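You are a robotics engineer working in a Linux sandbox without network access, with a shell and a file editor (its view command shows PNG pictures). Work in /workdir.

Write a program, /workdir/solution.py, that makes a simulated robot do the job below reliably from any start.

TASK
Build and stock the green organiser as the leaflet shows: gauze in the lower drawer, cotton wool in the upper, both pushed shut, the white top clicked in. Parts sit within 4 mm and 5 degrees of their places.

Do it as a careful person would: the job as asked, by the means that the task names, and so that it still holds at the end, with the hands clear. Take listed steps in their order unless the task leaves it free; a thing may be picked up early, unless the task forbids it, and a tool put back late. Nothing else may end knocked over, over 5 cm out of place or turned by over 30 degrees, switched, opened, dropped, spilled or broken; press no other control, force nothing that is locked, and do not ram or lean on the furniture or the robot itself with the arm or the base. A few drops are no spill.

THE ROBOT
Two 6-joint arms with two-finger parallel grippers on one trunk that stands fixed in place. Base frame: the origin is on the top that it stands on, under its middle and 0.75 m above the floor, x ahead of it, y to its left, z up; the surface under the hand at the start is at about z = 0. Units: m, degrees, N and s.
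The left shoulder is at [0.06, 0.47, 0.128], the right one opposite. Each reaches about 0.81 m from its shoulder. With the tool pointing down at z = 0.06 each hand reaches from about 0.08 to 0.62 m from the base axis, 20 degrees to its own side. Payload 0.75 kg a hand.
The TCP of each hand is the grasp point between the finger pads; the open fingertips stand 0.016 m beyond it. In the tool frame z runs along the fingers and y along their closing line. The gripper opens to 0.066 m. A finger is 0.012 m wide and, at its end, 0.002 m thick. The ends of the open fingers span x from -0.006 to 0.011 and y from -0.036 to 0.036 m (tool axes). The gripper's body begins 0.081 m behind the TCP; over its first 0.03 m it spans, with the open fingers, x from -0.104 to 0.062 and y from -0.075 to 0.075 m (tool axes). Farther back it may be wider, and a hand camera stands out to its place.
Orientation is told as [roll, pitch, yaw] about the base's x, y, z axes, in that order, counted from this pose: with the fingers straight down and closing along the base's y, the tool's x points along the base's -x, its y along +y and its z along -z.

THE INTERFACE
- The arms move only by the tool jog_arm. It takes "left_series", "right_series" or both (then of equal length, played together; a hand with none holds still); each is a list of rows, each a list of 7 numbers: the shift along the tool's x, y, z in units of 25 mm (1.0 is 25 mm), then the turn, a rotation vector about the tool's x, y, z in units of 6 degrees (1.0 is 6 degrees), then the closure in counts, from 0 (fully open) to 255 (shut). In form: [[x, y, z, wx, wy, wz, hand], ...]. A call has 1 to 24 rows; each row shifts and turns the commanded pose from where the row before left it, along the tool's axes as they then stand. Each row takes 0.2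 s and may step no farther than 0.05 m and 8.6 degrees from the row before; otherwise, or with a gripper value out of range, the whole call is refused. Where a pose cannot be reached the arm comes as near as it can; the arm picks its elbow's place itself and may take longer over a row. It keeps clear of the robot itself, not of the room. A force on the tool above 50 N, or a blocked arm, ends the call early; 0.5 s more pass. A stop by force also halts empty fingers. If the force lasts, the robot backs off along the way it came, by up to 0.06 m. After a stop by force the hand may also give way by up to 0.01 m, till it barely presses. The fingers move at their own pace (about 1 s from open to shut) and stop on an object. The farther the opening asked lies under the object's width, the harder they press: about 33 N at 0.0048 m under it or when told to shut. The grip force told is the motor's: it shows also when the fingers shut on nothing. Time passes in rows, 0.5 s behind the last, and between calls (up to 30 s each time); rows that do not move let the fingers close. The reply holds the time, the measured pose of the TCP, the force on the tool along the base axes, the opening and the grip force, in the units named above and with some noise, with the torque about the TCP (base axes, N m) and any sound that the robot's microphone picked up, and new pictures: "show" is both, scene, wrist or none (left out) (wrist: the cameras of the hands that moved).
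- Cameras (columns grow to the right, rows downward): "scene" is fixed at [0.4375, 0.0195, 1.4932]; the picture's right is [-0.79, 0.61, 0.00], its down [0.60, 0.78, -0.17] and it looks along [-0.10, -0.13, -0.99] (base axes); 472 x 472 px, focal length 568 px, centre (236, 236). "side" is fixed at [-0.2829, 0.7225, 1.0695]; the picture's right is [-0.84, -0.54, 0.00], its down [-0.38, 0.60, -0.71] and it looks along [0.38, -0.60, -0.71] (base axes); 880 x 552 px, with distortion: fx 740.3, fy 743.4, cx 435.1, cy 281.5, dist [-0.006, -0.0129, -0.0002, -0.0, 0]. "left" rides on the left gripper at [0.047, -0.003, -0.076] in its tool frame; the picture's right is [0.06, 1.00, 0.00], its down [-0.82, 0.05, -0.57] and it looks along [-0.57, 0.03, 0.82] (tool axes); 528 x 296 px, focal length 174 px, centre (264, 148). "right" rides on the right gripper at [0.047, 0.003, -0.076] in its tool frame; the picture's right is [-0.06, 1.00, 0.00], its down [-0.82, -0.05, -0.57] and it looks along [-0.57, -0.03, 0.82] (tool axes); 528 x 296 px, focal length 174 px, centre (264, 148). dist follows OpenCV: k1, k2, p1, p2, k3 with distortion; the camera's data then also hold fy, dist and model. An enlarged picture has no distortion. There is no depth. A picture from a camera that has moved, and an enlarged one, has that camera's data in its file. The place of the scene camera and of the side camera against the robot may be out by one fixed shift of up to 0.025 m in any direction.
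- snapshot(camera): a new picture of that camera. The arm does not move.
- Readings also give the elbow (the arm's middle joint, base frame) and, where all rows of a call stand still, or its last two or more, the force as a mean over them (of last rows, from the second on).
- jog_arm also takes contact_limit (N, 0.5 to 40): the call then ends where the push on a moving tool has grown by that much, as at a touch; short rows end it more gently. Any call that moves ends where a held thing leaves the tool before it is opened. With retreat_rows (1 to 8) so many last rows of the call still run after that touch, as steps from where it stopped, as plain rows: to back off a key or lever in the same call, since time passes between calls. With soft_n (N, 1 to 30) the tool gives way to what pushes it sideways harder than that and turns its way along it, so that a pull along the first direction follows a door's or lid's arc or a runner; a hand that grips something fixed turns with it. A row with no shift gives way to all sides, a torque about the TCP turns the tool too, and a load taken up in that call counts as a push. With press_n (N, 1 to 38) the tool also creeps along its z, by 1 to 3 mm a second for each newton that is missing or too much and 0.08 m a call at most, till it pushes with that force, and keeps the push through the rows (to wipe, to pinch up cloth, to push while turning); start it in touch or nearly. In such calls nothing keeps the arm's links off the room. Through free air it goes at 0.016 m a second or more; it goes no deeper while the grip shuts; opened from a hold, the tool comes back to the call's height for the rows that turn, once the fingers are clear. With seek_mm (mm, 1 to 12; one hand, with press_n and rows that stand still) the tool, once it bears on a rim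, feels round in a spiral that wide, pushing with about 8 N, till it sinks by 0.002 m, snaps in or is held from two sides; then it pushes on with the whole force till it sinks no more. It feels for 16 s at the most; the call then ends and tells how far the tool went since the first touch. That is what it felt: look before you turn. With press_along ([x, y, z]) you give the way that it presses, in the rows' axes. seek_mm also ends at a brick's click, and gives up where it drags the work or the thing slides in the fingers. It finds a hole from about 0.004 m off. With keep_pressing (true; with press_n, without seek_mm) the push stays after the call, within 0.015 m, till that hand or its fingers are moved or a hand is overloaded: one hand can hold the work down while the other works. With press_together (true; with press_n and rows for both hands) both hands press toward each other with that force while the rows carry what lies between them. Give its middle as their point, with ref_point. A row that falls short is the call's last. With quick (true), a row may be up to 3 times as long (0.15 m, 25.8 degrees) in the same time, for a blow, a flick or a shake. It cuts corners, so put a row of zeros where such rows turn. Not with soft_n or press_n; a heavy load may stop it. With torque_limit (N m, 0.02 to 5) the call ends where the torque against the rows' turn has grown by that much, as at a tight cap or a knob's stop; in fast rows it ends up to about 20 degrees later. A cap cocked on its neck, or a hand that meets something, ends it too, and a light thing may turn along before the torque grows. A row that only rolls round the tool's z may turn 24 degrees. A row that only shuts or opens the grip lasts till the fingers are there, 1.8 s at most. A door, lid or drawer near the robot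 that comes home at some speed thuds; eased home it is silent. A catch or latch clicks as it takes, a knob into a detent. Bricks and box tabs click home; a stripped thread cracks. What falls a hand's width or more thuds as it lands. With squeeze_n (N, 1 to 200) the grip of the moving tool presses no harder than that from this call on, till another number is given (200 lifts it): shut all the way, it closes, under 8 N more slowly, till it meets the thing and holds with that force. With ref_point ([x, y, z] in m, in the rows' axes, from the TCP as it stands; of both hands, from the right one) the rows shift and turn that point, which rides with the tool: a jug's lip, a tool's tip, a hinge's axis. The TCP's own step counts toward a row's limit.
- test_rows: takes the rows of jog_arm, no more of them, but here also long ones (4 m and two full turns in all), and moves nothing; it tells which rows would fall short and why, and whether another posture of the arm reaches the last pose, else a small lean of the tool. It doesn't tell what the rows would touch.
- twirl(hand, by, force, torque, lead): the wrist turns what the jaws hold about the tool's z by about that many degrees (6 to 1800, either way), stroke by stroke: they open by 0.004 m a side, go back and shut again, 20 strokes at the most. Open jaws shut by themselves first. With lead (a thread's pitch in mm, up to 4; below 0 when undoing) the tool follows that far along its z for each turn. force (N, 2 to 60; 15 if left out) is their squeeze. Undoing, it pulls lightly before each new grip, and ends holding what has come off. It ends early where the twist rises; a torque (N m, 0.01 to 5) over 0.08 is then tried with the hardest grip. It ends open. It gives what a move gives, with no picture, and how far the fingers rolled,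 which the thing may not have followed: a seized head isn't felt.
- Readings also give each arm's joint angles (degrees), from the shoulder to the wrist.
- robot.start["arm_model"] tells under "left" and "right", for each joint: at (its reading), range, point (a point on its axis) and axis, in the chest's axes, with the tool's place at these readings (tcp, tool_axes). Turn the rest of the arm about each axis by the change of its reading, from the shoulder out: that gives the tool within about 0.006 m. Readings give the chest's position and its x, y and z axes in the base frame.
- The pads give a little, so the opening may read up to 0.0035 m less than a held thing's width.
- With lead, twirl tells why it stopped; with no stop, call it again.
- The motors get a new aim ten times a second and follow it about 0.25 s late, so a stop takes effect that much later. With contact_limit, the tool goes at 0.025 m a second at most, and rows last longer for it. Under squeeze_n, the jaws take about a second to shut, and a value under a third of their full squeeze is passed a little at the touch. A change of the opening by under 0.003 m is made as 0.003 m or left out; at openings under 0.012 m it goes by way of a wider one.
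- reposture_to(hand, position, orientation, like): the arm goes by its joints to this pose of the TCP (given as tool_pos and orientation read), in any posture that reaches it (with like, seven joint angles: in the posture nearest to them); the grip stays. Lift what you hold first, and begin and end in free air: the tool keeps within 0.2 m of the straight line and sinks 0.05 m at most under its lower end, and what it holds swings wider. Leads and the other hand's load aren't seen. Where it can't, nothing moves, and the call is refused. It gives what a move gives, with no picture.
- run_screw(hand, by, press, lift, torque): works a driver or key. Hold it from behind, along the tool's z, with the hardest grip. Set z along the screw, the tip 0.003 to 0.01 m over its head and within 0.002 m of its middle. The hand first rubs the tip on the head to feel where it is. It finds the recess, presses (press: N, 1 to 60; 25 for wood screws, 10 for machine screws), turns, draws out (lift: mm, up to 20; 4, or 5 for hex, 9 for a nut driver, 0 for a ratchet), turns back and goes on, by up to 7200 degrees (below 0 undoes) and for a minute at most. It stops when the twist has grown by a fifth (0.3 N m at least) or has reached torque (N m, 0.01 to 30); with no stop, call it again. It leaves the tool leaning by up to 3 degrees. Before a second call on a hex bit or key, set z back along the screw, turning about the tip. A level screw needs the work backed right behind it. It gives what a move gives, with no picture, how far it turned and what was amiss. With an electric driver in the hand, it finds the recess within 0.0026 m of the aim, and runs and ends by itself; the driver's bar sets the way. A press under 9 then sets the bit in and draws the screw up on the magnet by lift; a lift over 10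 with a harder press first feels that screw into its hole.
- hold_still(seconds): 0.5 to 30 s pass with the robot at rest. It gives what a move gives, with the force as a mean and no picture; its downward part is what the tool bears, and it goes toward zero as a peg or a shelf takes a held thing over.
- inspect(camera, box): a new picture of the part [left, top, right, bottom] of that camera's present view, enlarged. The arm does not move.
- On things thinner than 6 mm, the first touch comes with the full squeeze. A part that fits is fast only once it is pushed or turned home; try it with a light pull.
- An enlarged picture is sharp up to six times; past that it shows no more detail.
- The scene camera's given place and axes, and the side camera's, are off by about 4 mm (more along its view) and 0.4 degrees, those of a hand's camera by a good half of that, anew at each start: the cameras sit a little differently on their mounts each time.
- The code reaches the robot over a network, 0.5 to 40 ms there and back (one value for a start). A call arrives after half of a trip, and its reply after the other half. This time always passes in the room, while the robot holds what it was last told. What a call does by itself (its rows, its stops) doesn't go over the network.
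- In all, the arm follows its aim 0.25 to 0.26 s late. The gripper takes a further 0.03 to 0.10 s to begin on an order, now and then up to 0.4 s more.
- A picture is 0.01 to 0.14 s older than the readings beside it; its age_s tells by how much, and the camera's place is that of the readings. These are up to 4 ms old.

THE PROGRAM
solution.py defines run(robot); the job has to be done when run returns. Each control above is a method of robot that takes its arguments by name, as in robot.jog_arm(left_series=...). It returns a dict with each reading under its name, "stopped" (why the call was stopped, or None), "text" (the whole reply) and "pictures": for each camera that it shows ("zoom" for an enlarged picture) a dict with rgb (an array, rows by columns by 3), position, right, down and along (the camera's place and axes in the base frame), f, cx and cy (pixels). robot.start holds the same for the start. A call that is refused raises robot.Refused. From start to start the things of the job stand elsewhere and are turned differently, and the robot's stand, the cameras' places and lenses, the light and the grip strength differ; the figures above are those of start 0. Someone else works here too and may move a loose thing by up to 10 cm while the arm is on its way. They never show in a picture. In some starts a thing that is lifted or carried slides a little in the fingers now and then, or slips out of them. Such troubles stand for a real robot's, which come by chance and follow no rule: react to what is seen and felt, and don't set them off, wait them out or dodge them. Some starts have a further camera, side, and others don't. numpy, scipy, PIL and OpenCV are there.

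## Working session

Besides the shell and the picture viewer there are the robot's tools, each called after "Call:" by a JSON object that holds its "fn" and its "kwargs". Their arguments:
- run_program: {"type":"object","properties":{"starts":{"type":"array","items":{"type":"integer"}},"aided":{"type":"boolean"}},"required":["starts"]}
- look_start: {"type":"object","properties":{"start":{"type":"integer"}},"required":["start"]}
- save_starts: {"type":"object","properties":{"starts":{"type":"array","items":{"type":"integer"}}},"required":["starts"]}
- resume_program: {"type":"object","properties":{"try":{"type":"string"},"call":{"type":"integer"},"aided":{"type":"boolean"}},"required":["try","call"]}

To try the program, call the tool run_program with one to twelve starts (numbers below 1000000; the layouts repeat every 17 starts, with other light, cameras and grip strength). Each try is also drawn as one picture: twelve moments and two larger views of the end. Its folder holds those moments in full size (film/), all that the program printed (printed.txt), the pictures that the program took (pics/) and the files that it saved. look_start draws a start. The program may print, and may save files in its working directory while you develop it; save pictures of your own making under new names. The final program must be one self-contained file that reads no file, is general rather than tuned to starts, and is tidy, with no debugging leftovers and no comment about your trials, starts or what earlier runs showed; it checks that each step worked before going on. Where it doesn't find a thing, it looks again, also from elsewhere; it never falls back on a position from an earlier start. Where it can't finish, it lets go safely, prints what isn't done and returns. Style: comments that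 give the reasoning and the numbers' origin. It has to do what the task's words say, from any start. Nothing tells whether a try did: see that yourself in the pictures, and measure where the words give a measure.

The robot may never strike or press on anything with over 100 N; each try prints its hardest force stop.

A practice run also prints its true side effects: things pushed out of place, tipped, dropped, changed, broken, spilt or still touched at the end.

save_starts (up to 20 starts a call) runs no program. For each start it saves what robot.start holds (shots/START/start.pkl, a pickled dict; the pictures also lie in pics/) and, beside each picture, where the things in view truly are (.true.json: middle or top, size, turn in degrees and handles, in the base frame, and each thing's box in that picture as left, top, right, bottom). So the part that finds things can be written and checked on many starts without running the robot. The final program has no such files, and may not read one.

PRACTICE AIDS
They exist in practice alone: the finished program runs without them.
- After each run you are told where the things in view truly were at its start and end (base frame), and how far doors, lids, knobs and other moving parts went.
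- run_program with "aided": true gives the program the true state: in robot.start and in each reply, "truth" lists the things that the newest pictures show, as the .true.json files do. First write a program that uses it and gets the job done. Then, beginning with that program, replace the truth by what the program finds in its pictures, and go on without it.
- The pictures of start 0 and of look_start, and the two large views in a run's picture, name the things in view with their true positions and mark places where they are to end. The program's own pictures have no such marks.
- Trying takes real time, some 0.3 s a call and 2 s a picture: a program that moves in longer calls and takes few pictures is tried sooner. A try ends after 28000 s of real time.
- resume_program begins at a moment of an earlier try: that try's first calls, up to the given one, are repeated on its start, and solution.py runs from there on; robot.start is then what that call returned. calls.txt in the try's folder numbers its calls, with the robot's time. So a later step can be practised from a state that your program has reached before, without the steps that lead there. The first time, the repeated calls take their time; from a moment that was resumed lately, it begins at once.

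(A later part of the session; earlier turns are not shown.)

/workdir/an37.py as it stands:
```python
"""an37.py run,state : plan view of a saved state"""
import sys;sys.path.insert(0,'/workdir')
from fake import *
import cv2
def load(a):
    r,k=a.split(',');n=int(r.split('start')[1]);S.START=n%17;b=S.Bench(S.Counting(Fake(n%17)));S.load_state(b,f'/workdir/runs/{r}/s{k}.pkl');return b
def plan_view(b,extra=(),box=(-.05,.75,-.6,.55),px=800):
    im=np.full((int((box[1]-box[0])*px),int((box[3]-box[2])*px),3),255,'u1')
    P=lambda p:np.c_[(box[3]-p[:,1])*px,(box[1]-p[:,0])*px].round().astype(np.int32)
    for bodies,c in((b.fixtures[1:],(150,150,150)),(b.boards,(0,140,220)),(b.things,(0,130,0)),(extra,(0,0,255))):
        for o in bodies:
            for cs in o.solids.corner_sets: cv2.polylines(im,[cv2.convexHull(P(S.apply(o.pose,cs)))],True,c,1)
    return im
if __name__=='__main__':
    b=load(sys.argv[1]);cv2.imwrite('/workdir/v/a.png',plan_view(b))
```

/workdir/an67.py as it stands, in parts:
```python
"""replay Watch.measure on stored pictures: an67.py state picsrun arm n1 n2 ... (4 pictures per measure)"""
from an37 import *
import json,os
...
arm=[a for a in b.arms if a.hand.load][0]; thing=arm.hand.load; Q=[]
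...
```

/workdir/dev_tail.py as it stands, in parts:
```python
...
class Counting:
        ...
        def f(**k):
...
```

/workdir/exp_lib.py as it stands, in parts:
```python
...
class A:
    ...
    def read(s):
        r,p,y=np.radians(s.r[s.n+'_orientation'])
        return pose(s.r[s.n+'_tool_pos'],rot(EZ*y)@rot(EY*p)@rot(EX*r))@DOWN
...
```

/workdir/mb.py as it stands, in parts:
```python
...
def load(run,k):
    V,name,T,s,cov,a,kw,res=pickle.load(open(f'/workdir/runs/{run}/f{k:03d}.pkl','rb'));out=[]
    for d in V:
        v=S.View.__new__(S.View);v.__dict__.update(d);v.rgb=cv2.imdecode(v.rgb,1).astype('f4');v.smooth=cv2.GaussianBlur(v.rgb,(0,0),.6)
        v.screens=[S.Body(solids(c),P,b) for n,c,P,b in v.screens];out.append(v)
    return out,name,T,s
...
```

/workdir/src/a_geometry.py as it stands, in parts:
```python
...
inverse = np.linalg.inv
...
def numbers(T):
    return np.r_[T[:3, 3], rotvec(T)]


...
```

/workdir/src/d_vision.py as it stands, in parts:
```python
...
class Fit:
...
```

```bash
cd /workdir && ls runs/032_start189/*.pkl | tr '\n' ' '; timeout 500 python3 an67.py 032_start189,470 031_start189 507 512 524 2>&1 | cut -c1-260 | tail -40
```

```text
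runs/032_start189/f001.pkl runs/032_start189/f002.pkl runs/032_start189/f003.pkl runs/032_start189/f004.pkl runs/032_start189/f005.pkl runs/032_start189/f006.pkl runs/032_start189/f007.pkl runs/032_start189/f008.pkl runs/032_start189/f009.pkl runs/032_start189/f010.pkl runs/032_start189/f011.pkl runs/032_start189/f012.pkl runs/032_start189/f013.pkl runs/032_start189/f014.pkl runs/032_start189/f015.pkl runs/032_start189/f016.pkl runs/032_start189/f017.pkl runs/032_start189/f018.pkl runs/032_start189/f019.pkl runs/032_start189/f020.pkl runs/032_start189/f021.pkl runs/032_start189/f022.pkl runs/032_start189/f023.pkl runs/032_start189/f024.pkl runs/032_start189/f025.pkl runs/032_start189/f026.pkl runs/032_start189/f027.pkl runs/032_start189/f028.pkl runs/032_start189/f029.pkl runs/032_start189/f030.pkl runs/032_start189/f031.pkl runs/032_start189/f032.pkl runs/032_start189/f033.pkl runs/032_start189/f034.pkl runs/032_start189/f035.pkl runs/032_start189/f036.pkl runs/032_start189/f037.pkl runs/032_start189/f038.pkl runs/032_start189/f039.pkl runs/032_start189/f040.pkl runs/032_start189/f041.pkl runs/032_start189/f042.pkl runs/032_start189/f043.pkl runs/032_start189/f044.pkl runs/032_start189/f045.pkl runs/032_start189/f046.pkl runs/032_start189/f047.pkl runs/032_start189/f048.pkl runs/032_start189/f049.pkl runs/032_start189/f050.pkl runs/032_start189/f051.pkl runs/032_start189/f052.pkl runs/032_start189/f053.pkl runs/032_start189/f054.pkl runs/032_start189/f055.pkl runs/032_start189/f056.pkl runs/032_start189/f057.pkl runs/032_start189/f058.pkl runs/032_start189/f059.pkl runs/032_start189/f060.pkl runs/032_start189/f061.pkl runs/032_start189/f062.pkl runs/032_start189/f063.pkl runs/032_start189/f064.pkl runs/032_start189/f065.pkl runs/032_start189/f066.pkl runs/032_start189/f067.pkl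 runs/032_start189/f068.pkl runs/032_start189/f069.pkl runs/032_start189/f070.pkl runs/032_start189/f071.pkl runs/032_start189/f072.pkl runs/032_start189/f073.pkl runs/032_start189/f074.pkl runs/032_start189/f075.pkl runs/032_start189/f076.pkl runs/032_start189/f077.pkl runs/032_start189/f078.pkl runs/032_start189/f079.pkl runs/032_start189/f080.pkl runs/032_start189/f081.pkl runs/032_start189/f082.pkl runs/032_start189/f083.pkl runs/032_start189/f084.pkl runs/032_start189/f085.pkl runs/032_start189/f086.pkl runs/032_start189/f087.pkl runs/032_start189/f088.pkl runs/032_start189/f089.pkl runs/032_start189/f090.pkl runs/032_start189/f091.pkl runs/032_start189/f092.pkl runs/032_start189/f093.pkl runs/032_start189/f094.pkl runs/032_start189/f095.pkl runs/032_start189/f096.pkl runs/032_start189/f097.pkl runs/032_start189/f098.pkl runs/032_start189/f099.pkl runs/032_start189/f100.pkl runs/032_start189/f101.pkl runs/032_start189/f102.pkl runs/032_start189/f103.pkl runs/032_start189/f104.pkl runs/032_start189/f105.pkl runs/032_start189/f106.pkl runs/032_start189/f107.pkl runs/032_start189/f108.pkl runs/032_start189/f109.pkl runs/032_start189/f110.pkl runs/032_start189/f111.pkl runs/032_start189/f112.pkl runs/032_start189/f113.pkl runs/032_start189/f114.pkl runs/032_start189/f115.pkl runs/032_start189/f116.pkl runs/032_start189/f117.pkl runs/032_start189/f118.pkl runs/032_start189/f119.pkl runs/032_start189/f120.pkl runs/032_start189/f121.pkl runs/032_start189/f122.pkl runs/032_start189/f123.pkl runs/032_start189/f124.pkl runs/032_start189/f125.pkl runs/032_start189/f126.pkl runs/032_start189/f127.pkl runs/032_start189/f128.pkl runs/032_start189/f129.pkl runs/032_start189/f130.pkl runs/032_start189/f131.pkl runs/032_start189/f132.pkl runs/032_start189/f133.pkl runs/032_start189/f134.pkl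 runs/032_start189/f135.pkl runs/032_start189/f136.pkl runs/032_start189/f137.pkl runs/032_start189/f138.pkl runs/032_start189/f139.pkl runs/032_start189/f140.pkl runs/032_start189/f141.pkl runs/032_start189/f142.pkl runs/032_start189/f143.pkl runs/032_start189/f144.pkl runs/032_start189/f145.pkl runs/032_start189/f146.pkl runs/032_start189/f147.pkl runs/032_start189/f148.pkl runs/032_start189/f149.pkl runs/032_start189/f150.pkl runs/032_start189/f151.pkl runs/032_start189/f152.pkl runs/032_start189/f153.pkl runs/032_start189/f154.pkl runs/032_start189/f155.pkl runs/032_start189/f156.pkl runs/032_start189/f157.pkl runs/032_start189/f158.pkl runs/032_start189/f159.pkl runs/032_start189/f160.pkl runs/032_start189/f161.pkl runs/032_start189/f162.pkl runs/032_start189/f163.pkl runs/032_start189/f164.pkl runs/032_start189/f165.pkl runs/032_start189/f166.pkl runs/032_start189/f167.pkl runs/032_start189/f168.pkl runs/032_start189/f169.pkl runs/032_start189/f170.pkl runs/032_start189/f171.pkl runs/032_start189/f172.pkl runs/032_start189/f173.pkl runs/032_start189/f174.pkl runs/032_start189/f175.pkl runs/032_start189/f176.pkl runs/032_start189/f177.pkl runs/032_start189/f178.pkl runs/032_start189/f179.pkl runs/032_start189/f180.pkl runs/032_start189/f181.pkl runs/032_start189/f182.pkl runs/032_start189/f183.pkl runs/032_start189/f184.pkl runs/032_start189/f185.pkl runs/032_start189/f186.pkl runs/032_start189/f187.pkl runs/032_start189/f188.pkl runs/032_start189/f189.pkl runs/032_start189/f190.pkl runs/032_start189/f191.pkl runs/032_start189/f192.pkl runs/032_start189/f193.pkl runs/032_start189/f194.pkl runs/032_start189/f195.pkl runs/032_start189/f196.pkl runs/032_start189/f197.pkl runs/032_start189/f198.pkl runs/032_start189/f199.pkl runs/032_start189/f200.pkl runs/032_start189/f201.pkl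 runs/032_start189/f202.pkl runs/032_start189/f203.pkl runs/032_start189/f204.pkl runs/032_start189/f205.pkl runs/032_start189/f206.pkl runs/032_start189/f207.pkl runs/032_start189/f208.pkl runs/032_start189/f209.pkl runs/032_start189/f210.pkl runs/032_start189/f211.pkl runs/032_start189/f212.pkl runs/032_start189/f213.pkl runs/032_start189/f214.pkl runs/032_start189/f215.pkl runs/032_start189/f216.pkl runs/032_start189/f217.pkl runs/032_start189/f218.pkl runs/032_start189/f219.pkl runs/032_start189/f220.pkl runs/032_start189/f221.pkl runs/032_start189/f222.pkl runs/032_start189/f223.pkl runs/032_start189/f224.pkl runs/032_start189/f225.pkl runs/032_start189/f226.pkl runs/032_start189/f227.pkl runs/032_start189/f228.pkl runs/032_start189/f229.pkl runs/032_start189/f230.pkl runs/032_start189/f231.pkl runs/032_start189/f232.pkl runs/032_start189/f233.pkl runs/032_start189/f234.pkl runs/032_start189/f235.pkl runs/032_start189/f236.pkl runs/032_start189/moves.pkl runs/032_start189/s075.pkl runs/032_start189/s085.pkl runs/032_start189/s120.pkl runs/032_start189/s130.pkl runs/032_start189/s171.pkl runs/032_start189/s185.pkl runs/032_start189/s223.pkl runs/032_start189/s233.pkl runs/032_start189/s264.pkl runs/032_start189/s276.pkl runs/032_start189/s337.pkl runs/032_start189/s349.pkl runs/032_start189/s408.pkl runs/032_start189/s428.pkl runs/032_start189/s438.pkl runs/032_start189/s460.pkl runs/032_start189/s470.pkl runs/032_start189/s508.pkl runs/032_start189/s530.pkl runs/032_start189/s539.pkl runs/032_start189/s567.pkl runs/032_start189/s569.pkl runs/032_start189/s579.pkl runs/032_start189/s591.pkl runs/032_start189/s593.pkl runs/032_start189/s603.pkl runs/032_start189/s610.pkl runs/032_start189/s625.pkl runs/032_start189/s694.pkl runs/032_start189/s707.pkl runs/032_start189/s736.pkl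 [   1s c0] measure [ -73.44 -161.39   71.86   -0.05    0.21    0.09] cam [0. 0. 0. 0. 0. 0.]  0.0s
[   1s c0] measure [ -74.63 -149.24   51.1    -0.06    1.7     0.66] cam [0. 0. 0. 0. 0. 0.]  0.0s
[   1s c0] measure [ -69.27 -158.13   50.89   -0.94    2.16    1.04] cam [0. 0. 0. 0. 0. 0.]  0.0s
```

```bash
cd /workdir && cat mont.py; timeout 500 python3 an67.py 032_start189,470 031_start189 507 512 524 533 538 545 2>&1 | cut -c1-260 | tail -40; P=runs/031_start189/pics; ls $P | grep -E '^(50|51|52|53|54|55|56)' | grep png | tr '\n' ' '; S=0.55 python3 mont.py v/a.png 3 $P/509_zoom.png $P/514_zoom.png $P/526_zoom.png $P/535_zoom.png $P/540_zoom.png $P/547_zoom.png
```

```text
import sys,cv2,numpy as np,os
# usage: [G=gamma] [S=scale] mont.py out cols files...
out=sys.argv[1];cols=int(sys.argv[2]);fs=sys.argv[3:]
S=float(os.environ.get('S',1));G=float(os.environ.get('G',0.7))
ims=[cv2.imread(f) for f in fs]
ims=[cv2.resize(i,None,fx=S,fy=S,interpolation=cv2.INTER_AREA if S<1 else cv2.INTER_CUBIC) for i in ims]
h=max(i.shape[0] for i in ims);w=max(i.shape[1] for i in ims)
rows=-(-len(ims)//cols)
M=np.zeros((rows*h,cols*w,3),np.uint8)
for k,i in enumerate(ims):
    i=(255*(i/255.)**G).astype(np.uint8)
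    cv2.putText(i,os.path.basename(fs[k])[:-4][:30],(3,12),0,0.4,(0,255,255),1)
    M[k//cols*h:k//cols*h+i.shape[0],k%cols*w:k%cols*w+i.shape[1]]=i
cv2.imwrite(out,M)
[   1s c0] measure [ -73.44 -161.39   71.86   -0.05    0.21    0.09] cam [0. 0. 0. 0. 0. 0.]  0.0s
[   1s c0] measure [ -74.63 -149.24   51.1    -0.06    1.7     0.66] cam [0. 0. 0. 0. 0. 0.]  0.0s
[   1s c0] measure [ -69.27 -158.13   50.89   -0.94    2.16    1.04] cam [0. 0. 0. 0. 0. 0.]  0.0s
[   1s c0] measure [ -70.62 -144.08   47.51   -0.37    2.32    1.26] cam [0. 0. 0. 0. 0. 0.]  0.0s
[   1s c0] measure [ -69.34 -114.76   48.07   -0.6     1.44    0.99] cam [0. 0. 0. 0. 0. 0.]  0.0s
[   1s c0] measure [-68.45 -69.24  76.06  -0.92  -0.69   0.77] cam [0. 0. 0. 0. 0. 0.]  0.0s
503_zoom.png 504_zoom.png 507_zoom.png 508_zoom.png 509_zoom.png 510_zoom.png 512_zoom.png 513_zoom.png 514_zoom.png 515_zoom.png 524_zoom.png 525_zoom.png 526_zoom.png 527_zoom.png 533_zoom.png 534_zoom.png 535_zoom.png 536_zoom.png 538_zoom.png 539_zoom.png 540_zoom.png 541_zoom.png 545_zoom.png 546_zoom.png 547_zoom.png 548_zoom.png 550_zoom.png 559_zoom.png 561_zoom.png 564_zoom.png 566_zoom.png 
```

View /workdir/v/a.png

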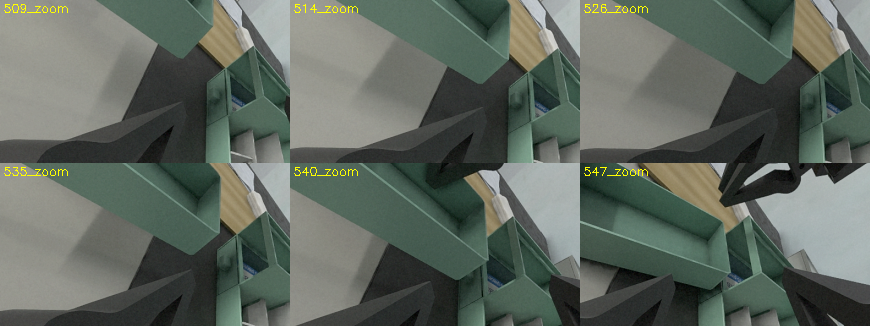

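```bash
cd /workdir && cat sf.py; cat dev_tail.py | cut -c1-220; ls runs/999_start0 | tr '\n' ' '
```

```text
"""show fits: sf.py run k1 k2 ... (env S scale, RAW=1 adds plain picture, COLS)"""
exec(open('dev.py').read())
SH=dict(shell=SHELL,rack=RACK,drawer=DRAWER,drawer2=DRAWER,gauze=GAUZE,cotton=COTTON,bottle=BOTTLE,top=TOP,**{d.name:d.shape for d in DIVIDERS})
SH.update({'cotton wool':COTTON,'lower drawer':DRAWER,'upper drawer':DRAWER,"dividers' board":RACK,'leaflet':LEAFLET,'workplace':WORKPLACE})
if __name__=='__main__':
    ims=[];S=float(os.environ.get('S',1.5))
    for k in map(int,sys.argv[2:]):
        V,name,T,s,cov,a,kw,res=loadfit(sys.argv[1],k)
        for v in V:
            if os.environ.get('RAW'): ims.append(draw(v,[],S,.55))
            ims.append(draw(v,[(SH[name],res,s)]+[(SH[name],T,s)]*bool(os.environ.get('PRIOR')),S,.55));cv2.putText(ims[-1],str(k),(4,16),0,.6,(0,255,255))
    tile(ims,int(os.environ.get('COLS',2)),'v/a.png')


# ======================= development only =======================
import os, pickle, time, traceback
np.set_printoptions(precision=2, suppress=True, linewidth=200)
def yaw_of(T): return math.atan2(T[1, 0], T[0, 0])
def wrap(angle, period=2 * math.pi): return (angle + period / 2) % period - period / 2
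U6 = np.array([1e3, 1e3, 1e3, 1 / DEG, 1 / DEG, 1 / DEG])
START = int(os.getcwd().split('start')[-1]) if 'start' in os.getcwd() else 0
T0 = time.time(); COUNT = [0, 0]; BENCH = []
def say(*a):
    print(f'[{time.time()-T0:4.0f}s c{COUNT[0]}]', *a, flush=True)
def true_things(word, s=None):
    return [t for t in TRUTH[(START if s is None else s) % 17]['things'] if word in t['name']]
def true_shell(s=None):
    t = true_things('shell', s)[0]
    return level(*t['centre'][:2], t['foot_top_z'][0], t['yaw'] * DEG), t['size'][0] / .24
def overlay(name, view, items, S=1.5):
    im = (255 * (np.clip(view.rgb[:, :, ::-1], 0, 255) / 255) ** .7).astype('u1'); im = cv2.resize(im, None, fx=S, fy=S, interpolation=cv2.INTER_CUBIC)
    for k, (thing, T) in enumerate(items):
        for p in view.without(thing).edges(thing.shape, T, thing.scale)[1]:
            cv2.circle(im, tuple(np.round(((p + .5) * S - .5) * 8).astype(int)), 5, [(0, 0, 255), (255, 0, 255), (0, 200, 255)][k % 3], -1, cv2.LINE_AA, 3)
    cv2.imwrite(name + '.jpg', im, [1, 85])
def packed(view):
    return view.but(rgb=cv2.imencode('.png', view.rgb.astype('u1'))[1], smooth=None,
                    screens=[(getattr(b, 'name', ''), b.solids.corner_sets, b.pose, b.berth) for b in view.screens]).__dict__
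_locate = locate
def locate(view, thing, covariance, *a, **k):
    t = time.time(); fit = _locate(view, thing, covariance, *a, **k); COUNT[1] += 1
    say(f'fit {COUNT[1]:03d} {thing.name}{"*" if a and a[0] else ""}: match {fit.match:.2f} sup {fit.support:.0f} ev {fit.evidence:.0f} d', numbers(inverse(thing.pose) @ fit.pose) * U6, 'sd', np.sqrt(np.diag(fit.covarian
    pickle.dump(([packed(view.without(thing))], thing.name, thing.pose, thing.scale, covariance, a, k, fit.pose), open(f'f{COUNT[1]:03d}.pkl', 'wb'))
    return fit
_triangulate = triangulate
def triangulate(views, thing, covariance, *a):
    global locate
    t = time.time(); l, locate = locate, _locate
    try: fit, part = _triangulate(views, thing, covariance, *a)
    finally: locate = l
    COUNT[1] += 1
    say(f'fit {COUNT[1]:03d} {thing.name}{"*" if a else ""}: {part.start or 0}-{part.stop} match {fit.match:.2f} sup {fit.support:.0f} ev {fit.evidence:.0f} d', fit.drift[:6] * U6, 'sd', np.sqrt(np.diag(fit.covariance))[
    pickle.dump(([packed(v.without(thing)) for v in views], thing.name, thing.pose, thing.scale, covariance, a, {}, fit.pose), open(f'f{COUNT[1]:03d}.pkl', 'wb'))
    return fit, part
LATEST = {}
class Counting:
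    def __init__(s, robot): s.robot = robot; s.start = robot.start; s.Refused = robot.Refused; s.log = open('replies.txt', 'w')
    def __getattr__(s, n):
        def f(**k):
            r = getattr(s.robot, n)(**k); COUNT[0] += 1
            if n != 'inspect':
                s.last = r; s.log.write(f'--- {COUNT[0]} {n} {[(a, b if "series" not in a else len(b)) for a, b in k.items()]}\n{r["text"]}\n'); s.log.flush()
            if r.get('stopped'): say('STOPPED', r['stopped'])
            for name in {t['name'] for t in r.get('truth') or []}: LATEST[name] = [dict(t, call=COUNT[0]) for t in r['truth'] if t['name'] == name]
            for line in r['text'].split('\n'):
                if any(w in line.lower() for w in ('sound', 'hear', 'click', 'thud')): say('SOUND', line, [(a, b) for a, b in r.items() if 'hear' in a or 'sound' in a])
            return r
        return f
WORDS = {SHELL: 'shell', DRAWER: 'green drawer', GAUZE: 'gauze', COTTON: 'folded', BOTTLE: 'spirit', TOP: 'organiser top', **{d.shape: d.name.replace('left', 'low').replace('right', 'low') for d in DIVIDERS}}
def true_in_shell(bench, thing):
    """centre and yaw in the shell: believed minus true"""
    c = [t for n, ts in LATEST.items() if WORDS[thing.shape] in n for t in ts if t['call'] > COUNT[0] - 2]; s = LATEST.get('green organiser shell')
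    if not c or not s: return ''
    t = min(c, key=lambda t: norm(t['centre'] - thing.centre)); s = s[0]; W = level(*s['centre'][:2], s['foot_top_z'][0], s['yaw'] * DEG)
    rel = inverse(bench.shell.pose) @ thing.pose
    return f"ERR {(apply(rel, thing.solids.middle) - apply(inverse(W), t['centre'])) * 1e3} yaw {wrap(yaw_of(rel) / DEG - t['yaw'] + s['yaw'], 90):.1f} tilt {t['tilt']} z {t['foot_top_z']} shell {s['centre']} {s['yaw']}"
MOVES = []
_follow = Arm.follow
def follow(self, postures, *a, **k):
    q0, d0 = self.joints, self.droop.copy()
    try: return _follow(self, postures, *a, **k)
    finally: MOVES.append(dict(call=COUNT[0], arm=self.name, q0=q0, path=np.array(postures), q1=self.joints, aim=self.chain.joints(self.command) + self.offsets, droop=d0, offsets=self.offsets.copy(), force=self.bench.rob
Arm.follow = follow
def truth_room(bench, berth):
    R, L = map(np.array, (TRUTH[START % 17]['room'], TRUTH[START % 17]['leaflet'])); bench.furnish(R, Thing('leaflet', LEAFLET, L, 1., berth))
def true_pose(t, shape, sc):
    T = level(*t['centre'], t['yaw'] * DEG)
    if t['tilt'] > 60: T = level(*t['centre'], -80 * DEG) @ turn(EY, math.pi / 2)
    return T @ pose(-shape.middle * sc)
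def truth_things(bench):
    W, sc = true_shell(); bench.shell.resize(W, sc); bench.table = W[2, 3]; bench.things = [bench.shell]; bench.shell_origin = W; truth_room(bench, .005)
    for a in bench.arms: a.berth = 0.
    out = {}
    for name, word, k, shape in (('drawer', 'green drawer', 0, DRAWER), ('drawer2', 'green drawer', 1, DRAWER), ('gauze', 'gauze', 0, GAUZE), ('cotton', 'folded', 0, COTTON), ('bottle', 'spirit', 0, BOTTLE), ('top', 'org
        out[name] = Thing(name, shape, true_pose(true_things(word)[k], shape, sc), sc)
    t = true_things('low long')[0]
    rack = Thing('rack', RACK, level(*t['centre'][:2], W[2, 3], t['yaw'] * DEG) @ shift(y=59 * MM * sc), sc)
    bench.things += [rack, *out.values()]; bench.unseen = []
    bench.lenses['scene'].camera = pickle.load(open('/workdir/cams.pkl', 'rb'))[START]
    out.update({t.name: t for t in unpack(bench, rack)})
    return out
def truth_jobs(bench):
    T = truth_things(bench); D = sorted([T['drawer'], T['drawer2']], key=lambda t: norm(t.centre - apply(bench.shell.pose, (-.07, -.16, 0))))
    return [DividerJob(bench, T[d.name], d) for d in DIVIDERS] + [DrawerJob(bench, D[0]), StockJob(bench, T['gauze']), DrawerJob(bench, D[1], RAIL), StockJob(bench, T['cotton'], RAIL), BottleJob(bench, T['bottle']), TopJ
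def _after(name, show):
    f = globals()[name]
    def g(*a, **k):
        t = time.time(); r = f(*a, **k); say(name, show(r, *a), f'{time.time()-t:.1f}s'); return r
    globals()[name] = g
def start_error(thing):
    c = true_things(WORDS.get(thing.shape, '?'))
    return (min((thing.centre - t['centre'] for t in c), key=norm) * 1e3).round() if c else ''
_after('adjust', lambda r, b, S: r.round(1).tolist())
_after('clear_view', lambda r, b: [a.tool[:3, 3] for a in b.arms])
_after('get_bearings', lambda r, b: f"shell err {numbers(inverse(true_shell()[0]) @ b.shell.pose) * U6} {b.shell.scale:.3f}/{true_shell()[1]:.3f} room {(numbers(inverse(np.array(TRUTH[START % 17]['room'])) @ b.fixtures[-
_after('examine', lambda r, b, thing, T: f'{thing.name} {r} at {thing.placed(T).centre * 100} err {start_error(thing) if r else ""}')
_after('roll_call', lambda r, b, *a: [t.name for t in b.lost])
_after('unpack', lambda r, b, rack: [np.ptp(x.solids.corners, axis=0) for x in b.boards])
def _wrap(cls, name, show):
    f = getattr(cls, name)
    def g(self, *a, **k):
        t = time.time(); r = f(self, *a, **k); say(name, show(self, r), f'{time.time()-t:.1f}s'); return r
    setattr(cls, name, g)
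_wrap(Job, 'plan', lambda s, r: f'{type(s).__name__} {s.thing.name} {s.arm.name} cost {COST} at {s.grasp[:3, 3] * 1e3} z {s.grasp[:3, 2]} x {s.grasp[:3, 0]} end {s.way[-1][:3, 3] * 1e3 / s.thing.scale}')
_wrap(Job, 'take', lambda s, r: ('width', s.bench.robot.last[s.arm.name + '_gripper_width'], s.bench.robot.last[s.arm.name + '_grip_force']))
_wrap(Watch, 'measure', lambda s, r: f"{numbers(inverse(s.bench.shell.pose) @ s.thing.pose) * U6 / np.repeat([s.thing.scale, 1], 3)} cam {numbers(inverse(s.site) @ s.error @ s.site) * U6} {true_in_shell(s.bench, s.thing)
_wrap(Job, 'do', lambda s, r: f'DONE {type(s).__name__} {s.thing.name} {s.offset() if hasattr(s, "home") else ""}')
_wrap(Job, 'reach_for', lambda s, r: f'{s.arm.name} cost {COST} z {r[:3, 2]} width {s.bench.robot.last[s.arm.name + "_gripper_width"]}')
_wrap(Watch, '__init__', lambda s, r: apply(inverse(s.bench.shell.pose), (s.arm.other.tool @ s.arm.other.mount)[:3, 3]) * 1e3)
_run = run
def verdict(robot):
    if not robot.start.get('truth'): return
    ts = robot.robot.snapshot(camera='scene')['truth']; s = [t for t in ts if 'shell' in t['name']][0]; sc = true_shell()[1]
    W = level(*s['centre'][:2], s['foot_top_z'][0], s['yaw'] * DEG)
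    homes = [(WORDS[d.shape], (*d.seat[:2], FLOOR)) for d in DIVIDERS] + [('green drawer', (BAY_X, -76 + DRAWER_Y + DRAWER.middle[1] / MM, z)) for z in (FLOOR, RAIL)]
    homes += [('gauze', (BAY_X, -1.3, FLOOR + 1.8)), ('folded', (BAY_X, -1.3, RAIL + 1.8)), ('spirit', ((TRAY_X + PLATE + TRAY_RIGHT) / 2, BACK_ROW, FLOOR)), ('organiser top', (BAY_X, 0, LEDGE))]
    out = []
    for w, h in homes:
        c = [(apply(inverse(W), (*t['centre'][:2], t['foot_top_z'][0])) * 1e3 - np.array(h) * sc, t) for t in ts if w in t['name']]
        if not c: out.append(w + ' ?'); continue
        e, t = min(c, key=lambda x: norm(x[0]))
        out.append(f"{''.join(x[0] for x in w.split()) if ' ' in w else w[:3]}({','.join('%.0f' % v for v in e.round() + 0)}{'' if w == 'spirit' else ';%.0f' % wrap(t['yaw'] - s['yaw'], 90)}{' T%s' % t['tilt'] if t['tilt
    say('VERDICT', *out)
def main(robot): _run(robot); verdict(robot)
def run(robot):
    try: main(Counting(robot))
    except Exception as e: say('CRASH', repr(e)[:300], [(x.name, x.lineno) for x in traceback.extract_tb(e.__traceback__)[-12:]])
    pickle.dump(MOVES, open('moves.pkl', 'wb')); say('end'); print('\n' * 3000)
_rate = rate
def rate(arm, costs, tools, stages, *a):
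    r = _rate(arm, costs, tools, stages, *a)
    if len(r) and os.environ.get('WHY'):
        q = arm.chain.joints(np.array(tools)); st = arm.strain(q); total = costs + st.max(1)
        say('rate:', arm.name, 'reach per pose', np.isfinite(st).sum(0), 'all', np.isfinite(total).sum(), 'of', len(total), 'good', np.isfinite(r).sum(), 'best', r.min())
        for i in np.argsort(total)[:np.isfinite(total).sum()][::max(1, np.isfinite(total).sum() // 4)] if r.min() == np.inf else [r.argmin()]:
            out = []
            for part, hand, obstacles in stages:
                c = [arm.clearance(q[i, part], hand, [b]) for b in obstacles]; k = int(np.argmin([x.min() for x in c])); b = obstacles[k]
                out.append((getattr(b, 'name', 'fix%d' % (arm.bench.fixtures.index(b) if b in arm.bench.fixtures else -1)), (c[k] * 1e3).round().tolist()))
            say('   z', tools[i][1][:3, 2], out)
    return r
_cheapest = cheapest
def cheapest(options, *a):
    options = list(options); COST[:] = [round(float(min([o[0] for o in options], default=np.inf)), 2)]; return _cheapest(options, *a)
COST = []

SHAPES = dict(shell=SHELL, rack=RACK, drawer=DRAWER, gauze=GAUZE, cotton=COTTON, bottle=BOTTLE, top=TOP, **{d.name: d.shape for d in DIVIDERS})
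def save_state(bench):
    key = {v: k for k, v in SHAPES.items()}
    pickle.dump(dict(start=START, table=bench.table, room=bench.fixtures[-1].pose, leaflet=bench.fixtures[2].pose, berth=bench.fixtures[-1].berth, boards=[(b.solids.corner_sets, b.pose, b.berth) for b in bench.boards],
        things=[(t.name, key[t.shape], t.pose, t.scale, t.berth, 0) for t in bench.things], scene=bench.lenses['scene'].camera,
        arms=[dict(offsets=a.offsets, mount=a.mount, read_tool=a.read_tool, command=a.command, droop=a.droop, closure=a.closure, berth=a.berth,
                   hand=(a.hand.opening, a.hand.load and bench.things.index(a.hand.load), a.hand.grip)) for a in bench.arms]), open(f's{COUNT[0]:03d}.pkl', 'wb'))
def load_state(bench, f):
    s = pickle.load(open(f, 'rb')); bench.table = s['table']; bench.furnish(s['room'], Thing('leaflet', LEAFLET, s['leaflet'], 1., s['berth'])); bench.unseen = []; bench.lenses['scene'].camera = s['scene']
    bench.boards = [Body(Solids(c), T, b) for c, T, b in s['boards']]
    bench.things = [Thing(n, SHAPES[k], T, sc, b) for n, k, T, sc, b, _ in s['things']]; bench.shell = next(t for t in bench.things if t.shape is SHELL); bench.shell_origin = bench.shell.pose
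    for a, d in zip(bench.arms, s['arms']):
        a.__dict__.update(d); o, l, g = d['hand']; a.hand = Hand(o, l and bench.things[l], g)
def _saving(cls, name):
    f = getattr(cls, name)
    def g(self, *a, **k): save_state(self.bench); return f(self, *a, **k)
    setattr(cls, name, g)
for _n in ('plan', 'bring_over', 'reach_for'): _saving(Job, _n)
def resumed(robot, f):
    robot.start = dict(robot.start, pictures={c: robot.robot.snapshot(camera=c)['pictures'][c] for c in ('scene', 'left', 'right')})
    b = Bench(robot); load_state(b, f); return b
```

```bash
cd /workdir && cat an37.py | head -30; ls runs/999_start0 | tr '\n' ' '
```

```text
"""an37.py run,state : plan view of a saved state"""
import sys;sys.path.insert(0,'/workdir')
from fake import *
import cv2
def load(a):
    r,k=a.split(',');n=int(r.split('start')[1]);S.START=n%17;b=S.Bench(S.Counting(Fake(n%17)));S.load_state(b,f'/workdir/runs/{r}/s{k}.pkl');return b
def plan_view(b,extra=(),box=(-.05,.75,-.6,.55),px=800):
    im=np.full((int((box[1]-box[0])*px),int((box[3]-box[2])*px),3),255,'u1')
    P=lambda p:np.c_[(box[3]-p[:,1])*px,(box[1]-p[:,0])*px].round().astype(np.int32)
    for bodies,c in((b.fixtures[1:],(150,150,150)),(b.boards,(0,140,220)),(b.things,(0,130,0)),(extra,(0,0,255))):
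        for o in bodies:
            for cs in o.solids.corner_sets: cv2.polylines(im,[cv2.convexHull(P(S.apply(o.pose,cs)))],True,c,1)
    return im
if __name__=='__main__':
    b=load(sys.argv[1]);cv2.imwrite('/workdir/v/a.png',plan_view(b))
```

```bash
cd /workdir && cat fake.py | cut -c1-200 | head -60
```

```text
"""kinematic stand-in for the robot: python3 fake.py layouts..."""
import sys,os,time,numpy as np
sys.path.insert(0,'/workdir');import truth
os.makedirs('/tmp/fake',exist_ok=True);os.chdir('/tmp/fake')
import solution as S
class Fake:
    class Refused(Exception): pass
    def __init__(s,n):
        s.start=truth.start(n);s.r=dict(s.start);s.T={};s.M={};s.r['time']=0;s.r['text']='heard';s.r['stopped']=None;s.r['heard']='snap'
        for a in('left','right'):
            r,p,y=np.radians(s.r[a+'_orientation']);s.T[a]=S.pose(s.r[a+'_tool_pos'],S.rot(S.EZ*y)@S.rot(S.EY*p)@S.rot(S.EX*r))@S.DOWN
            s.M[a]=S.inverse(s.T[a])@S.given_camera(s.start['pictures'][a])
    def hold_still(s,seconds): return dict(s.r)
    def jog_arm(s,**k):
        for a in s.T:
            rows=k.get(a+'_series',[]);assert len(rows)<=24
            for row in rows:
                v=np.array(row[:6])*S.ROW_UNITS;assert S.norm(v[:3])<.05 and S.norm(v[3:])<8.6*S.DEG,row
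                s.T[a]=s.T[a]@S.small(v);s.r[a+'_gripper_width']=.066*(1-row[6]/255);s.r['time']+=.2
                if row[6]==255: s.r[a+'_gripper_width']=s.width
            s.r[a+'_tool_pos']=s.T[a][:3,3].copy();s.r[a+'_orientation']=S.Rotation.from_matrix((s.T[a]@S.DOWN)[:3,:3]).as_euler('xyz',degrees=True)
        s.r['time']+=.5;return dict(s.r)
    def inspect(s,camera,box):
        p=dict(s.start['pictures'][camera]);h,w=p['rgb'].shape[:2];assert 0<=box[0]<box[2]<=w and 0<=box[1]<box[3]<=h,box
        z=w/(box[2]-box[0]);p.update(f=p['f']*z,cx=(p['cx']-box[0])*z,cy=(p['cy']-box[1])*z)
        if camera in s.T: C=s.T[camera]@s.M[camera];p.update(position=C[:3,3],right=C[:3,0],down=C[:3,1],along=C[:3,2])
        return dict(pictures=dict(zoom=p),stopped=None,text='')
S.FRICTION[:]=0;S.FAKE=True
S.locate=lambda view,thing,*a,**k: S.Fit(thing.pose,thing.scale,.8,300,S.doubt(.3,.1),200)
S.triangulate=lambda views,thing,cov,*a: (S.Fit(thing.pose,thing.scale,.8,300,cov/9,200,np.zeros(14)),slice(14))
def _rc(b): b.things+=b.lost;b.lost=[]
S.roll_call=_rc
def main(f):
    b=S.Bench(S.Counting(f))
    for j in S.truth_jobs(b):
        if os.environ.get('J',j.thing.name)!=j.thing.name: j.thing.pose=b.shell.pose@j.home;continue
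        j.do()
_t=S.Job.take
def take(j):
    j.bench.robot.robot.width=.002 if j.thin else .02;_t(j)
S.Fit.weakest_match=lambda *a:1.
_bo=S.Arm.back_out
def bo(a,o): a.bench.robot.robot.width=0.;_bo(a,o)
S.Arm.back_out=bo
S.Job.take=take
if __name__=='__main__':
    for n in map(int,sys.argv[1:]):
        S.START=n;S.T0=time.time();S.COUNT[0]=0;print('=== layout',n);f=Fake(n)
        try: main(f)
        except Exception as e: print("FAIL",repr(e)[:200],[(x.name,x.lineno) for x in S.traceback.extract_tb(e.__traceback__)[1:]])
        print('robot time',round(f.r['time']),'cpu',round(time.time()-S.T0))
```

```bash
cd /workdir && python3 - <<'E'
s=open('an67.py').read()
s=s.replace("from an37 import *","import sys;sys.path.insert(0,'/workdir')\nimport solution as S\nREAL=(S.locate,S.triangulate,S.Fit.weakest_match)\nfrom an37 import *\nS.locate,S.triangulate,S.Fit.weakest_match=REAL")
s+="    print('   grip',S.numbers(S.inverse(arm.hand.grip))[:3]*1e3)\n"
open('an67.py','w').write(s)
E
timeout 500 python3 an67.py 032_start189,470 031_start189 507 512 524 533 538 2>&1 | cut -c1-230 | tail -40
```

```text
[   1s c0] fit 001 shell: 0-7 match 0.67 sup 263 ev 146 d [-0.43  0.21 -0.41 -0.18  0.51  0.38] sd [0.18 0.37 0.29 0.22 0.15 0.18] 0.4s
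[   2s c0] fit 002 shell*: 0-7 match 0.67 sup 263 ev 146 d [-0.43  0.21 -0.41 -0.18  0.51  0.39] sd [0.18 0.37 0.29 0.22 0.15 0.18] 1.0s
[   2s c0] fit 003 upper drawer: 7-14 match 0.70 sup 48 ev 26 d [ 2.35 -0.27  0.23  0.07 -2.56 -0.42] sd [0.28 3.09 0.48 0.89 0.33 0.49] 0.3s
[   2s c0] measure [ -72.15 -161.48   71.74    0.05   -2.45   -0.59] cam [-0.12  0.09 -0.22 -0.37 -0.2  -0.12]  1.8s
   grip [-42.52 -50.99  32.84]
[   3s c0] fit 004 shell: 0-7 match 0.69 sup 293 ev 165 d [-0.02  0.02  0.03 -0.03  0.09 -0.01] sd [0.17 0.37 0.28 0.19 0.14 0.18] 0.4s
[   4s c0] fit 005 shell*: 0-7 match 0.69 sup 293 ev 165 d [-0.02  0.02  0.02 -0.03  0.09 -0.  ] sd [0.17 0.37 0.28 0.19 0.14 0.18] 1.0s
[   4s c0] fit 006 upper drawer: 0-14 match 0.45 sup 46 ev 54 d [-5.97  3.3  -2.15  1.12  0.62 -1.  ] sd [0.44 0.23 0.29 0.23 0.14 0.29] 0.4s
[   5s c0] fit 007 upper drawer*: 0-14 match 0.45 sup 46 ev 54 d [-6.08  3.6  -2.25  1.1   0.59 -0.96] sd [0.44 0.23 0.29 0.23 0.14 0.29] 0.8s
[   5s c0] measure [ -78.9  -146.11   48.88    1.11   -0.43   -0.98] cam [-0.71 -4.41  1.89 -0.7   0.12  0.94]  2.8s
   grip [-42.6  -52.34  32.76]
[   6s c0] fit 008 shell: 0-7 match 0.69 sup 288 ev 163 d [ 0.05 -0.43 -0.03 -0.13 -0.02  0.08] sd [0.17 0.37 0.29 0.19 0.14 0.19] 0.4s
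[   7s c0] fit 009 shell*: 0-7 match 0.69 sup 287 ev 162 d [ 0.05 -0.44 -0.03 -0.13 -0.01  0.09] sd [0.17 0.37 0.3  0.2  0.14 0.19] 1.0s
[   7s c0] fit 010 upper drawer: 7-14 match 0.69 sup 47 ev 27 d [ 0.15 -0.34 -0.39 -0.6  -0.28  0.01] sd [0.3  3.1  0.49 0.85 0.33 0.51] 0.4s
[   8s c0] fit 011 upper drawer*: 0-14 match 0.43 sup 37 ev 43 d [-0.71 13.81 -1.32 -0.28  0.02  0.16] sd [0.44 0.24 0.28 0.21 0.14 0.25] 0.9s
[   8s c0] measure [ -74.53 -141.39   47.19   -0.01    0.04   -0.51] cam [-1.21 -5.18  1.45 -0.75 -0.05  0.89]  2.7s
   grip [-42.68 -65.54  34.34]
[   8s c0] fit 012 shell: 0-7 match 0.68 sup 275 ev 154 d [-0.05  0.15 -0.06  0.04  0.03  0.  ] sd [0.18 0.38 0.3  0.2  0.14 0.19] 0.4s
[   9s c0] fit 013 shell*: 0-7 match 0.68 sup 275 ev 154 d [-0.05  0.15 -0.06  0.04  0.03  0.  ] sd [0.18 0.38 0.3  0.2  0.14 0.19] 0.9s
[  10s c0] fit 014 upper drawer: 7-14 match 0.68 sup 50 ev 28 d [ 0.25 -0.46  1.27 -0.28 -0.31 -0.15] sd [0.36 1.43 0.61 0.8  0.33 0.46] 0.4s
[  11s c0] fit 015 upper drawer*: 7-14 match 0.66 sup 44 ev 23 d [-1.96 -2.62  3.59 -0.01  2.42  0.14] sd [0.39 1.71 0.64 0.9  0.32 0.54] 0.9s
[  11s c0] measure [ -75.35 -127.77   45.3     0.29   -0.11   -0.44] cam [-1.26 -5.2   1.5  -0.78 -0.03  0.89]  2.7s
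   grip [-42.59 -65.36  32.99]
[  11s c0] fit 016 shell: 0-7 match 0.69 sup 277 ev 157 d [-0.   -0.06 -0.05 -0.01 -0.02 -0.03] sd [0.17 0.38 0.3  0.2  0.14 0.19] 0.4s
[  12s c0] fit 017 shell*: 0-7 match 0.69 sup 277 ev 156 d [-0.   -0.06 -0.06 -0.01 -0.02 -0.03] sd [0.17 0.38 0.3  0.2  0.14 0.2 ] 0.9s
[  12s c0] fit 018 upper drawer: 7-14 match 0.72 sup 51 ev 27 d [-2.06 -0.11  2.3   0.21  2.71  0.09] sd [0.39 1.65 0.61 0.78 0.31 0.49] 0.4s
[  12s c0] measure [-75.28 -98.6   48.21   0.28   1.71  -0.59] cam [-1.24 -5.21  1.55 -0.76 -0.03  0.9 ]  1.8s
   grip [-42.07 -65.07  29.01]
```

```bash
cd /workdir && S=1 python3 sf.py 999_start0 3 7 11
```

```text
(no output)
```

View /workdir/v/a.png

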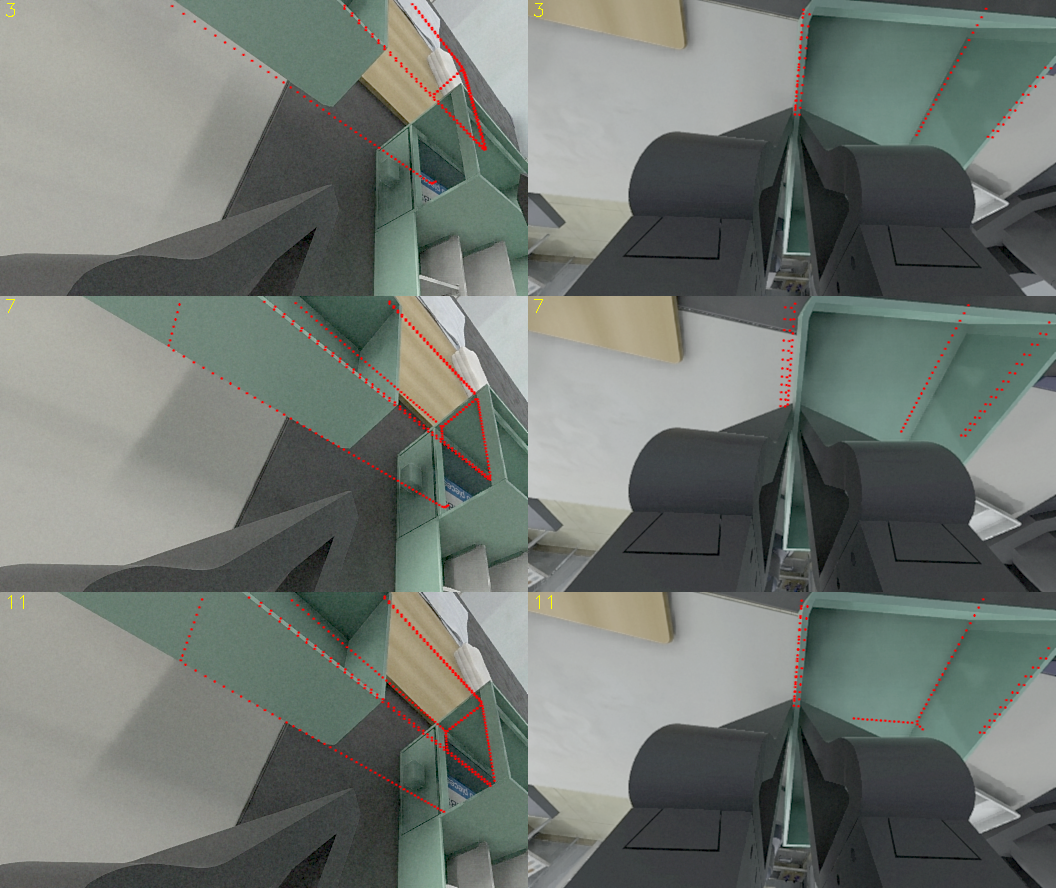

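```bash
cd /workdir && cat runs/031_start189/printed.txt | head -20; P=runs/031_start189/pics; ls $P | grep -E '^(4[5-9])' | grep png | tr '\n' ' '; S=0.6 python3 mont.py v/a.png 4 $(ls $P/4[6-9]*.png | tail -12)
```

```text
upper drawer: the upper drawer is not where it should be
cotton wool: no arm can get there
cotton wool: no arm can get there
cotton wool: no arm can get there
cotton wool: no arm can get there
Stopped, the cotton wool could not be put in its place. Not done: cotton wool, bottle, top.
450_zoom.png 451_zoom.png 452_zoom.png 454_zoom.png 457_zoom.png 460_zoom.png 472_zoom.png 473_zoom.png 475_zoom.png 476_zoom.png 482_zoom.png 483_zoom.png 484_zoom.png 485_zoom.png 487_zoom.png 490_zoom.png 493_zoom.png 
```

View /workdir/v/a.png

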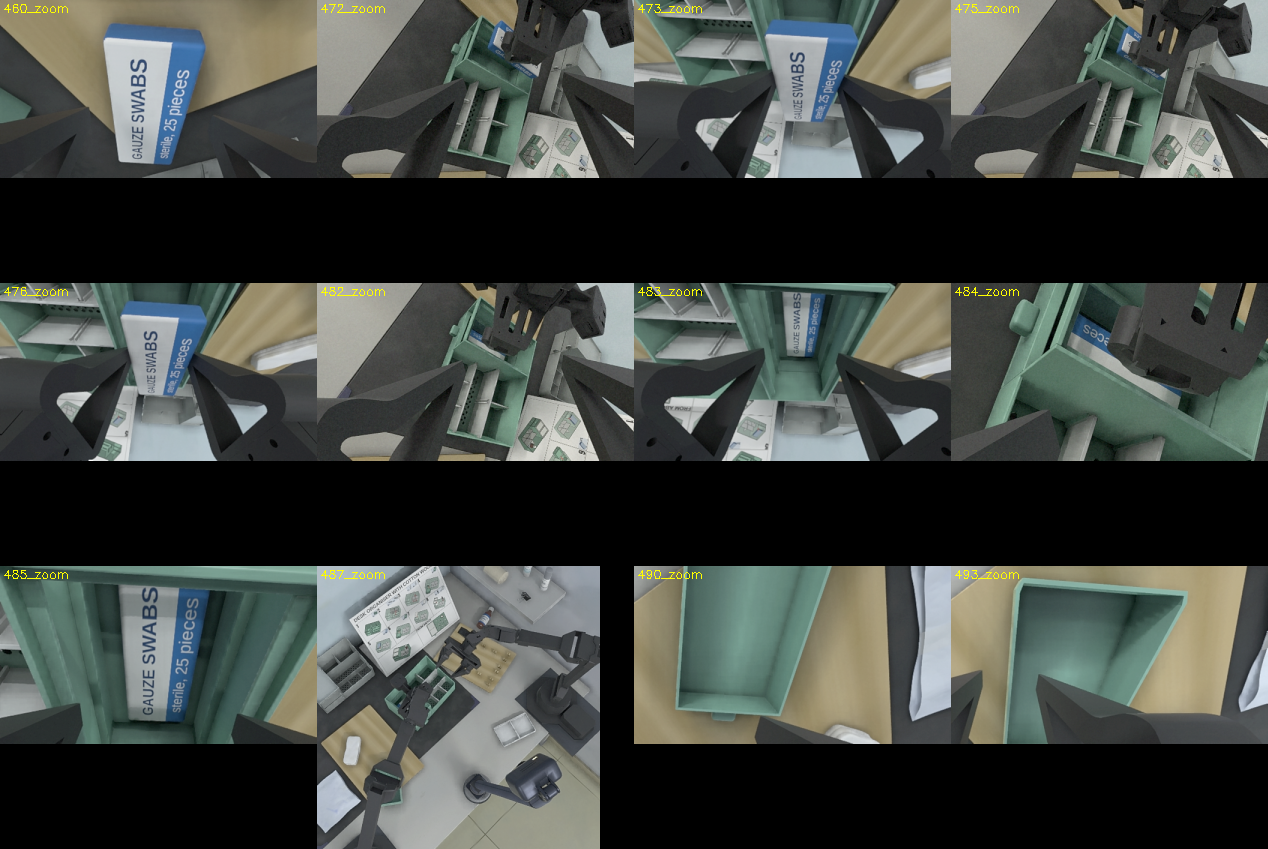

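```bash
cd /workdir && P=runs/031_start189/pics; Q=runs/032_start189/pics; ls $Q | grep -E '^(4[6-7])' | grep png | tr '\n' ' '; grep -n "upper drawer" runs/032_start189/printed.txt | head -5 | cut -c1-220; for f in $P/490_zoom $P/493_zoom $(ls $Q/46*.png | sed 's/.png//' | tail -2); do python3 -c "
import json,sys;d=json.load(open('$f.json'));print('$f',[round(x,3) for x in d['position']],[round(x,2) for x in d['along']],round(d['f']),round(d['cx']),round(d['cy']))"; done; S=0.8 python3 mont.py v/a.png 2 $P/490_zoom.png $P/493_zoom.png $(ls $Q/46*.png | tail -2)
```

```text
460_zoom.png 461_zoom.png 462_zoom.png 463_zoom.png 467_zoom.png 468_zoom.png 469_zoom.png 470_zoom.png 472_zoom.png 476_zoom.png 478_zoom.png 262:[ 823s c460] plan DrawerJob upper drawer left cost [0.91] at [-41.98 -51.26  31.98] z [ 0.  0. -1.] x [-0.  1.  0.] end [-74.35 -60.7   46.5 ] 0.8s
263:[ 828s c464] fit 154 upper drawer*: match 0.76 sup 177 ev 107 d [ 0.53  0.99  0.42  0.17 -0.36  0.08] sd [0.14 0.17 0.3  0.34 0.21 0.12] 0.1s
264:[ 831s c467] fit 155 upper drawer: match 0.85 sup 133 ev 86 d [-0.03 -0.19  0.2   0.02  0.33 -0.09] sd [0.16 0.3  0.23 0.33 0.2  0.15] 0.0s
270:[ 851s c481] fit 158 upper drawer: 0-14 match 0.67 sup 46 ev 206 d [ 1.06 -1.35 -1.64 -0.08  0.37 -0.46] sd [0.24 0.1  0.37 0.23 0.14 0.13] 0.1s
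273:[ 856s c487] fit 160 upper drawer: 0-14 match 0.72 sup 49 ev 214 d [-0.16 -0.08 -0.34 -0.09  0.24 -0.04] sd [0.25 0.12 0.4  0.24 0.14 0.13] 0.1s
runs/031_start189/pics/490_zoom [0.211, 0.203, 0.225] [0.51, -0.27, -0.82] 391 72 332
runs/031_start189/pics/493_zoom [0.213, 0.202, 0.148] [0.51, -0.26, -0.82] 287 94 243
runs/032_start189/pics/468_zoom [0.213, -0.047, 0.075] [0.97, 0.01, -0.24] 258 390 124
runs/032_start189/pics/469_zoom [0.298, 0.093, 0.172] [0.68, -0.23, -0.69] 293 220 249
```

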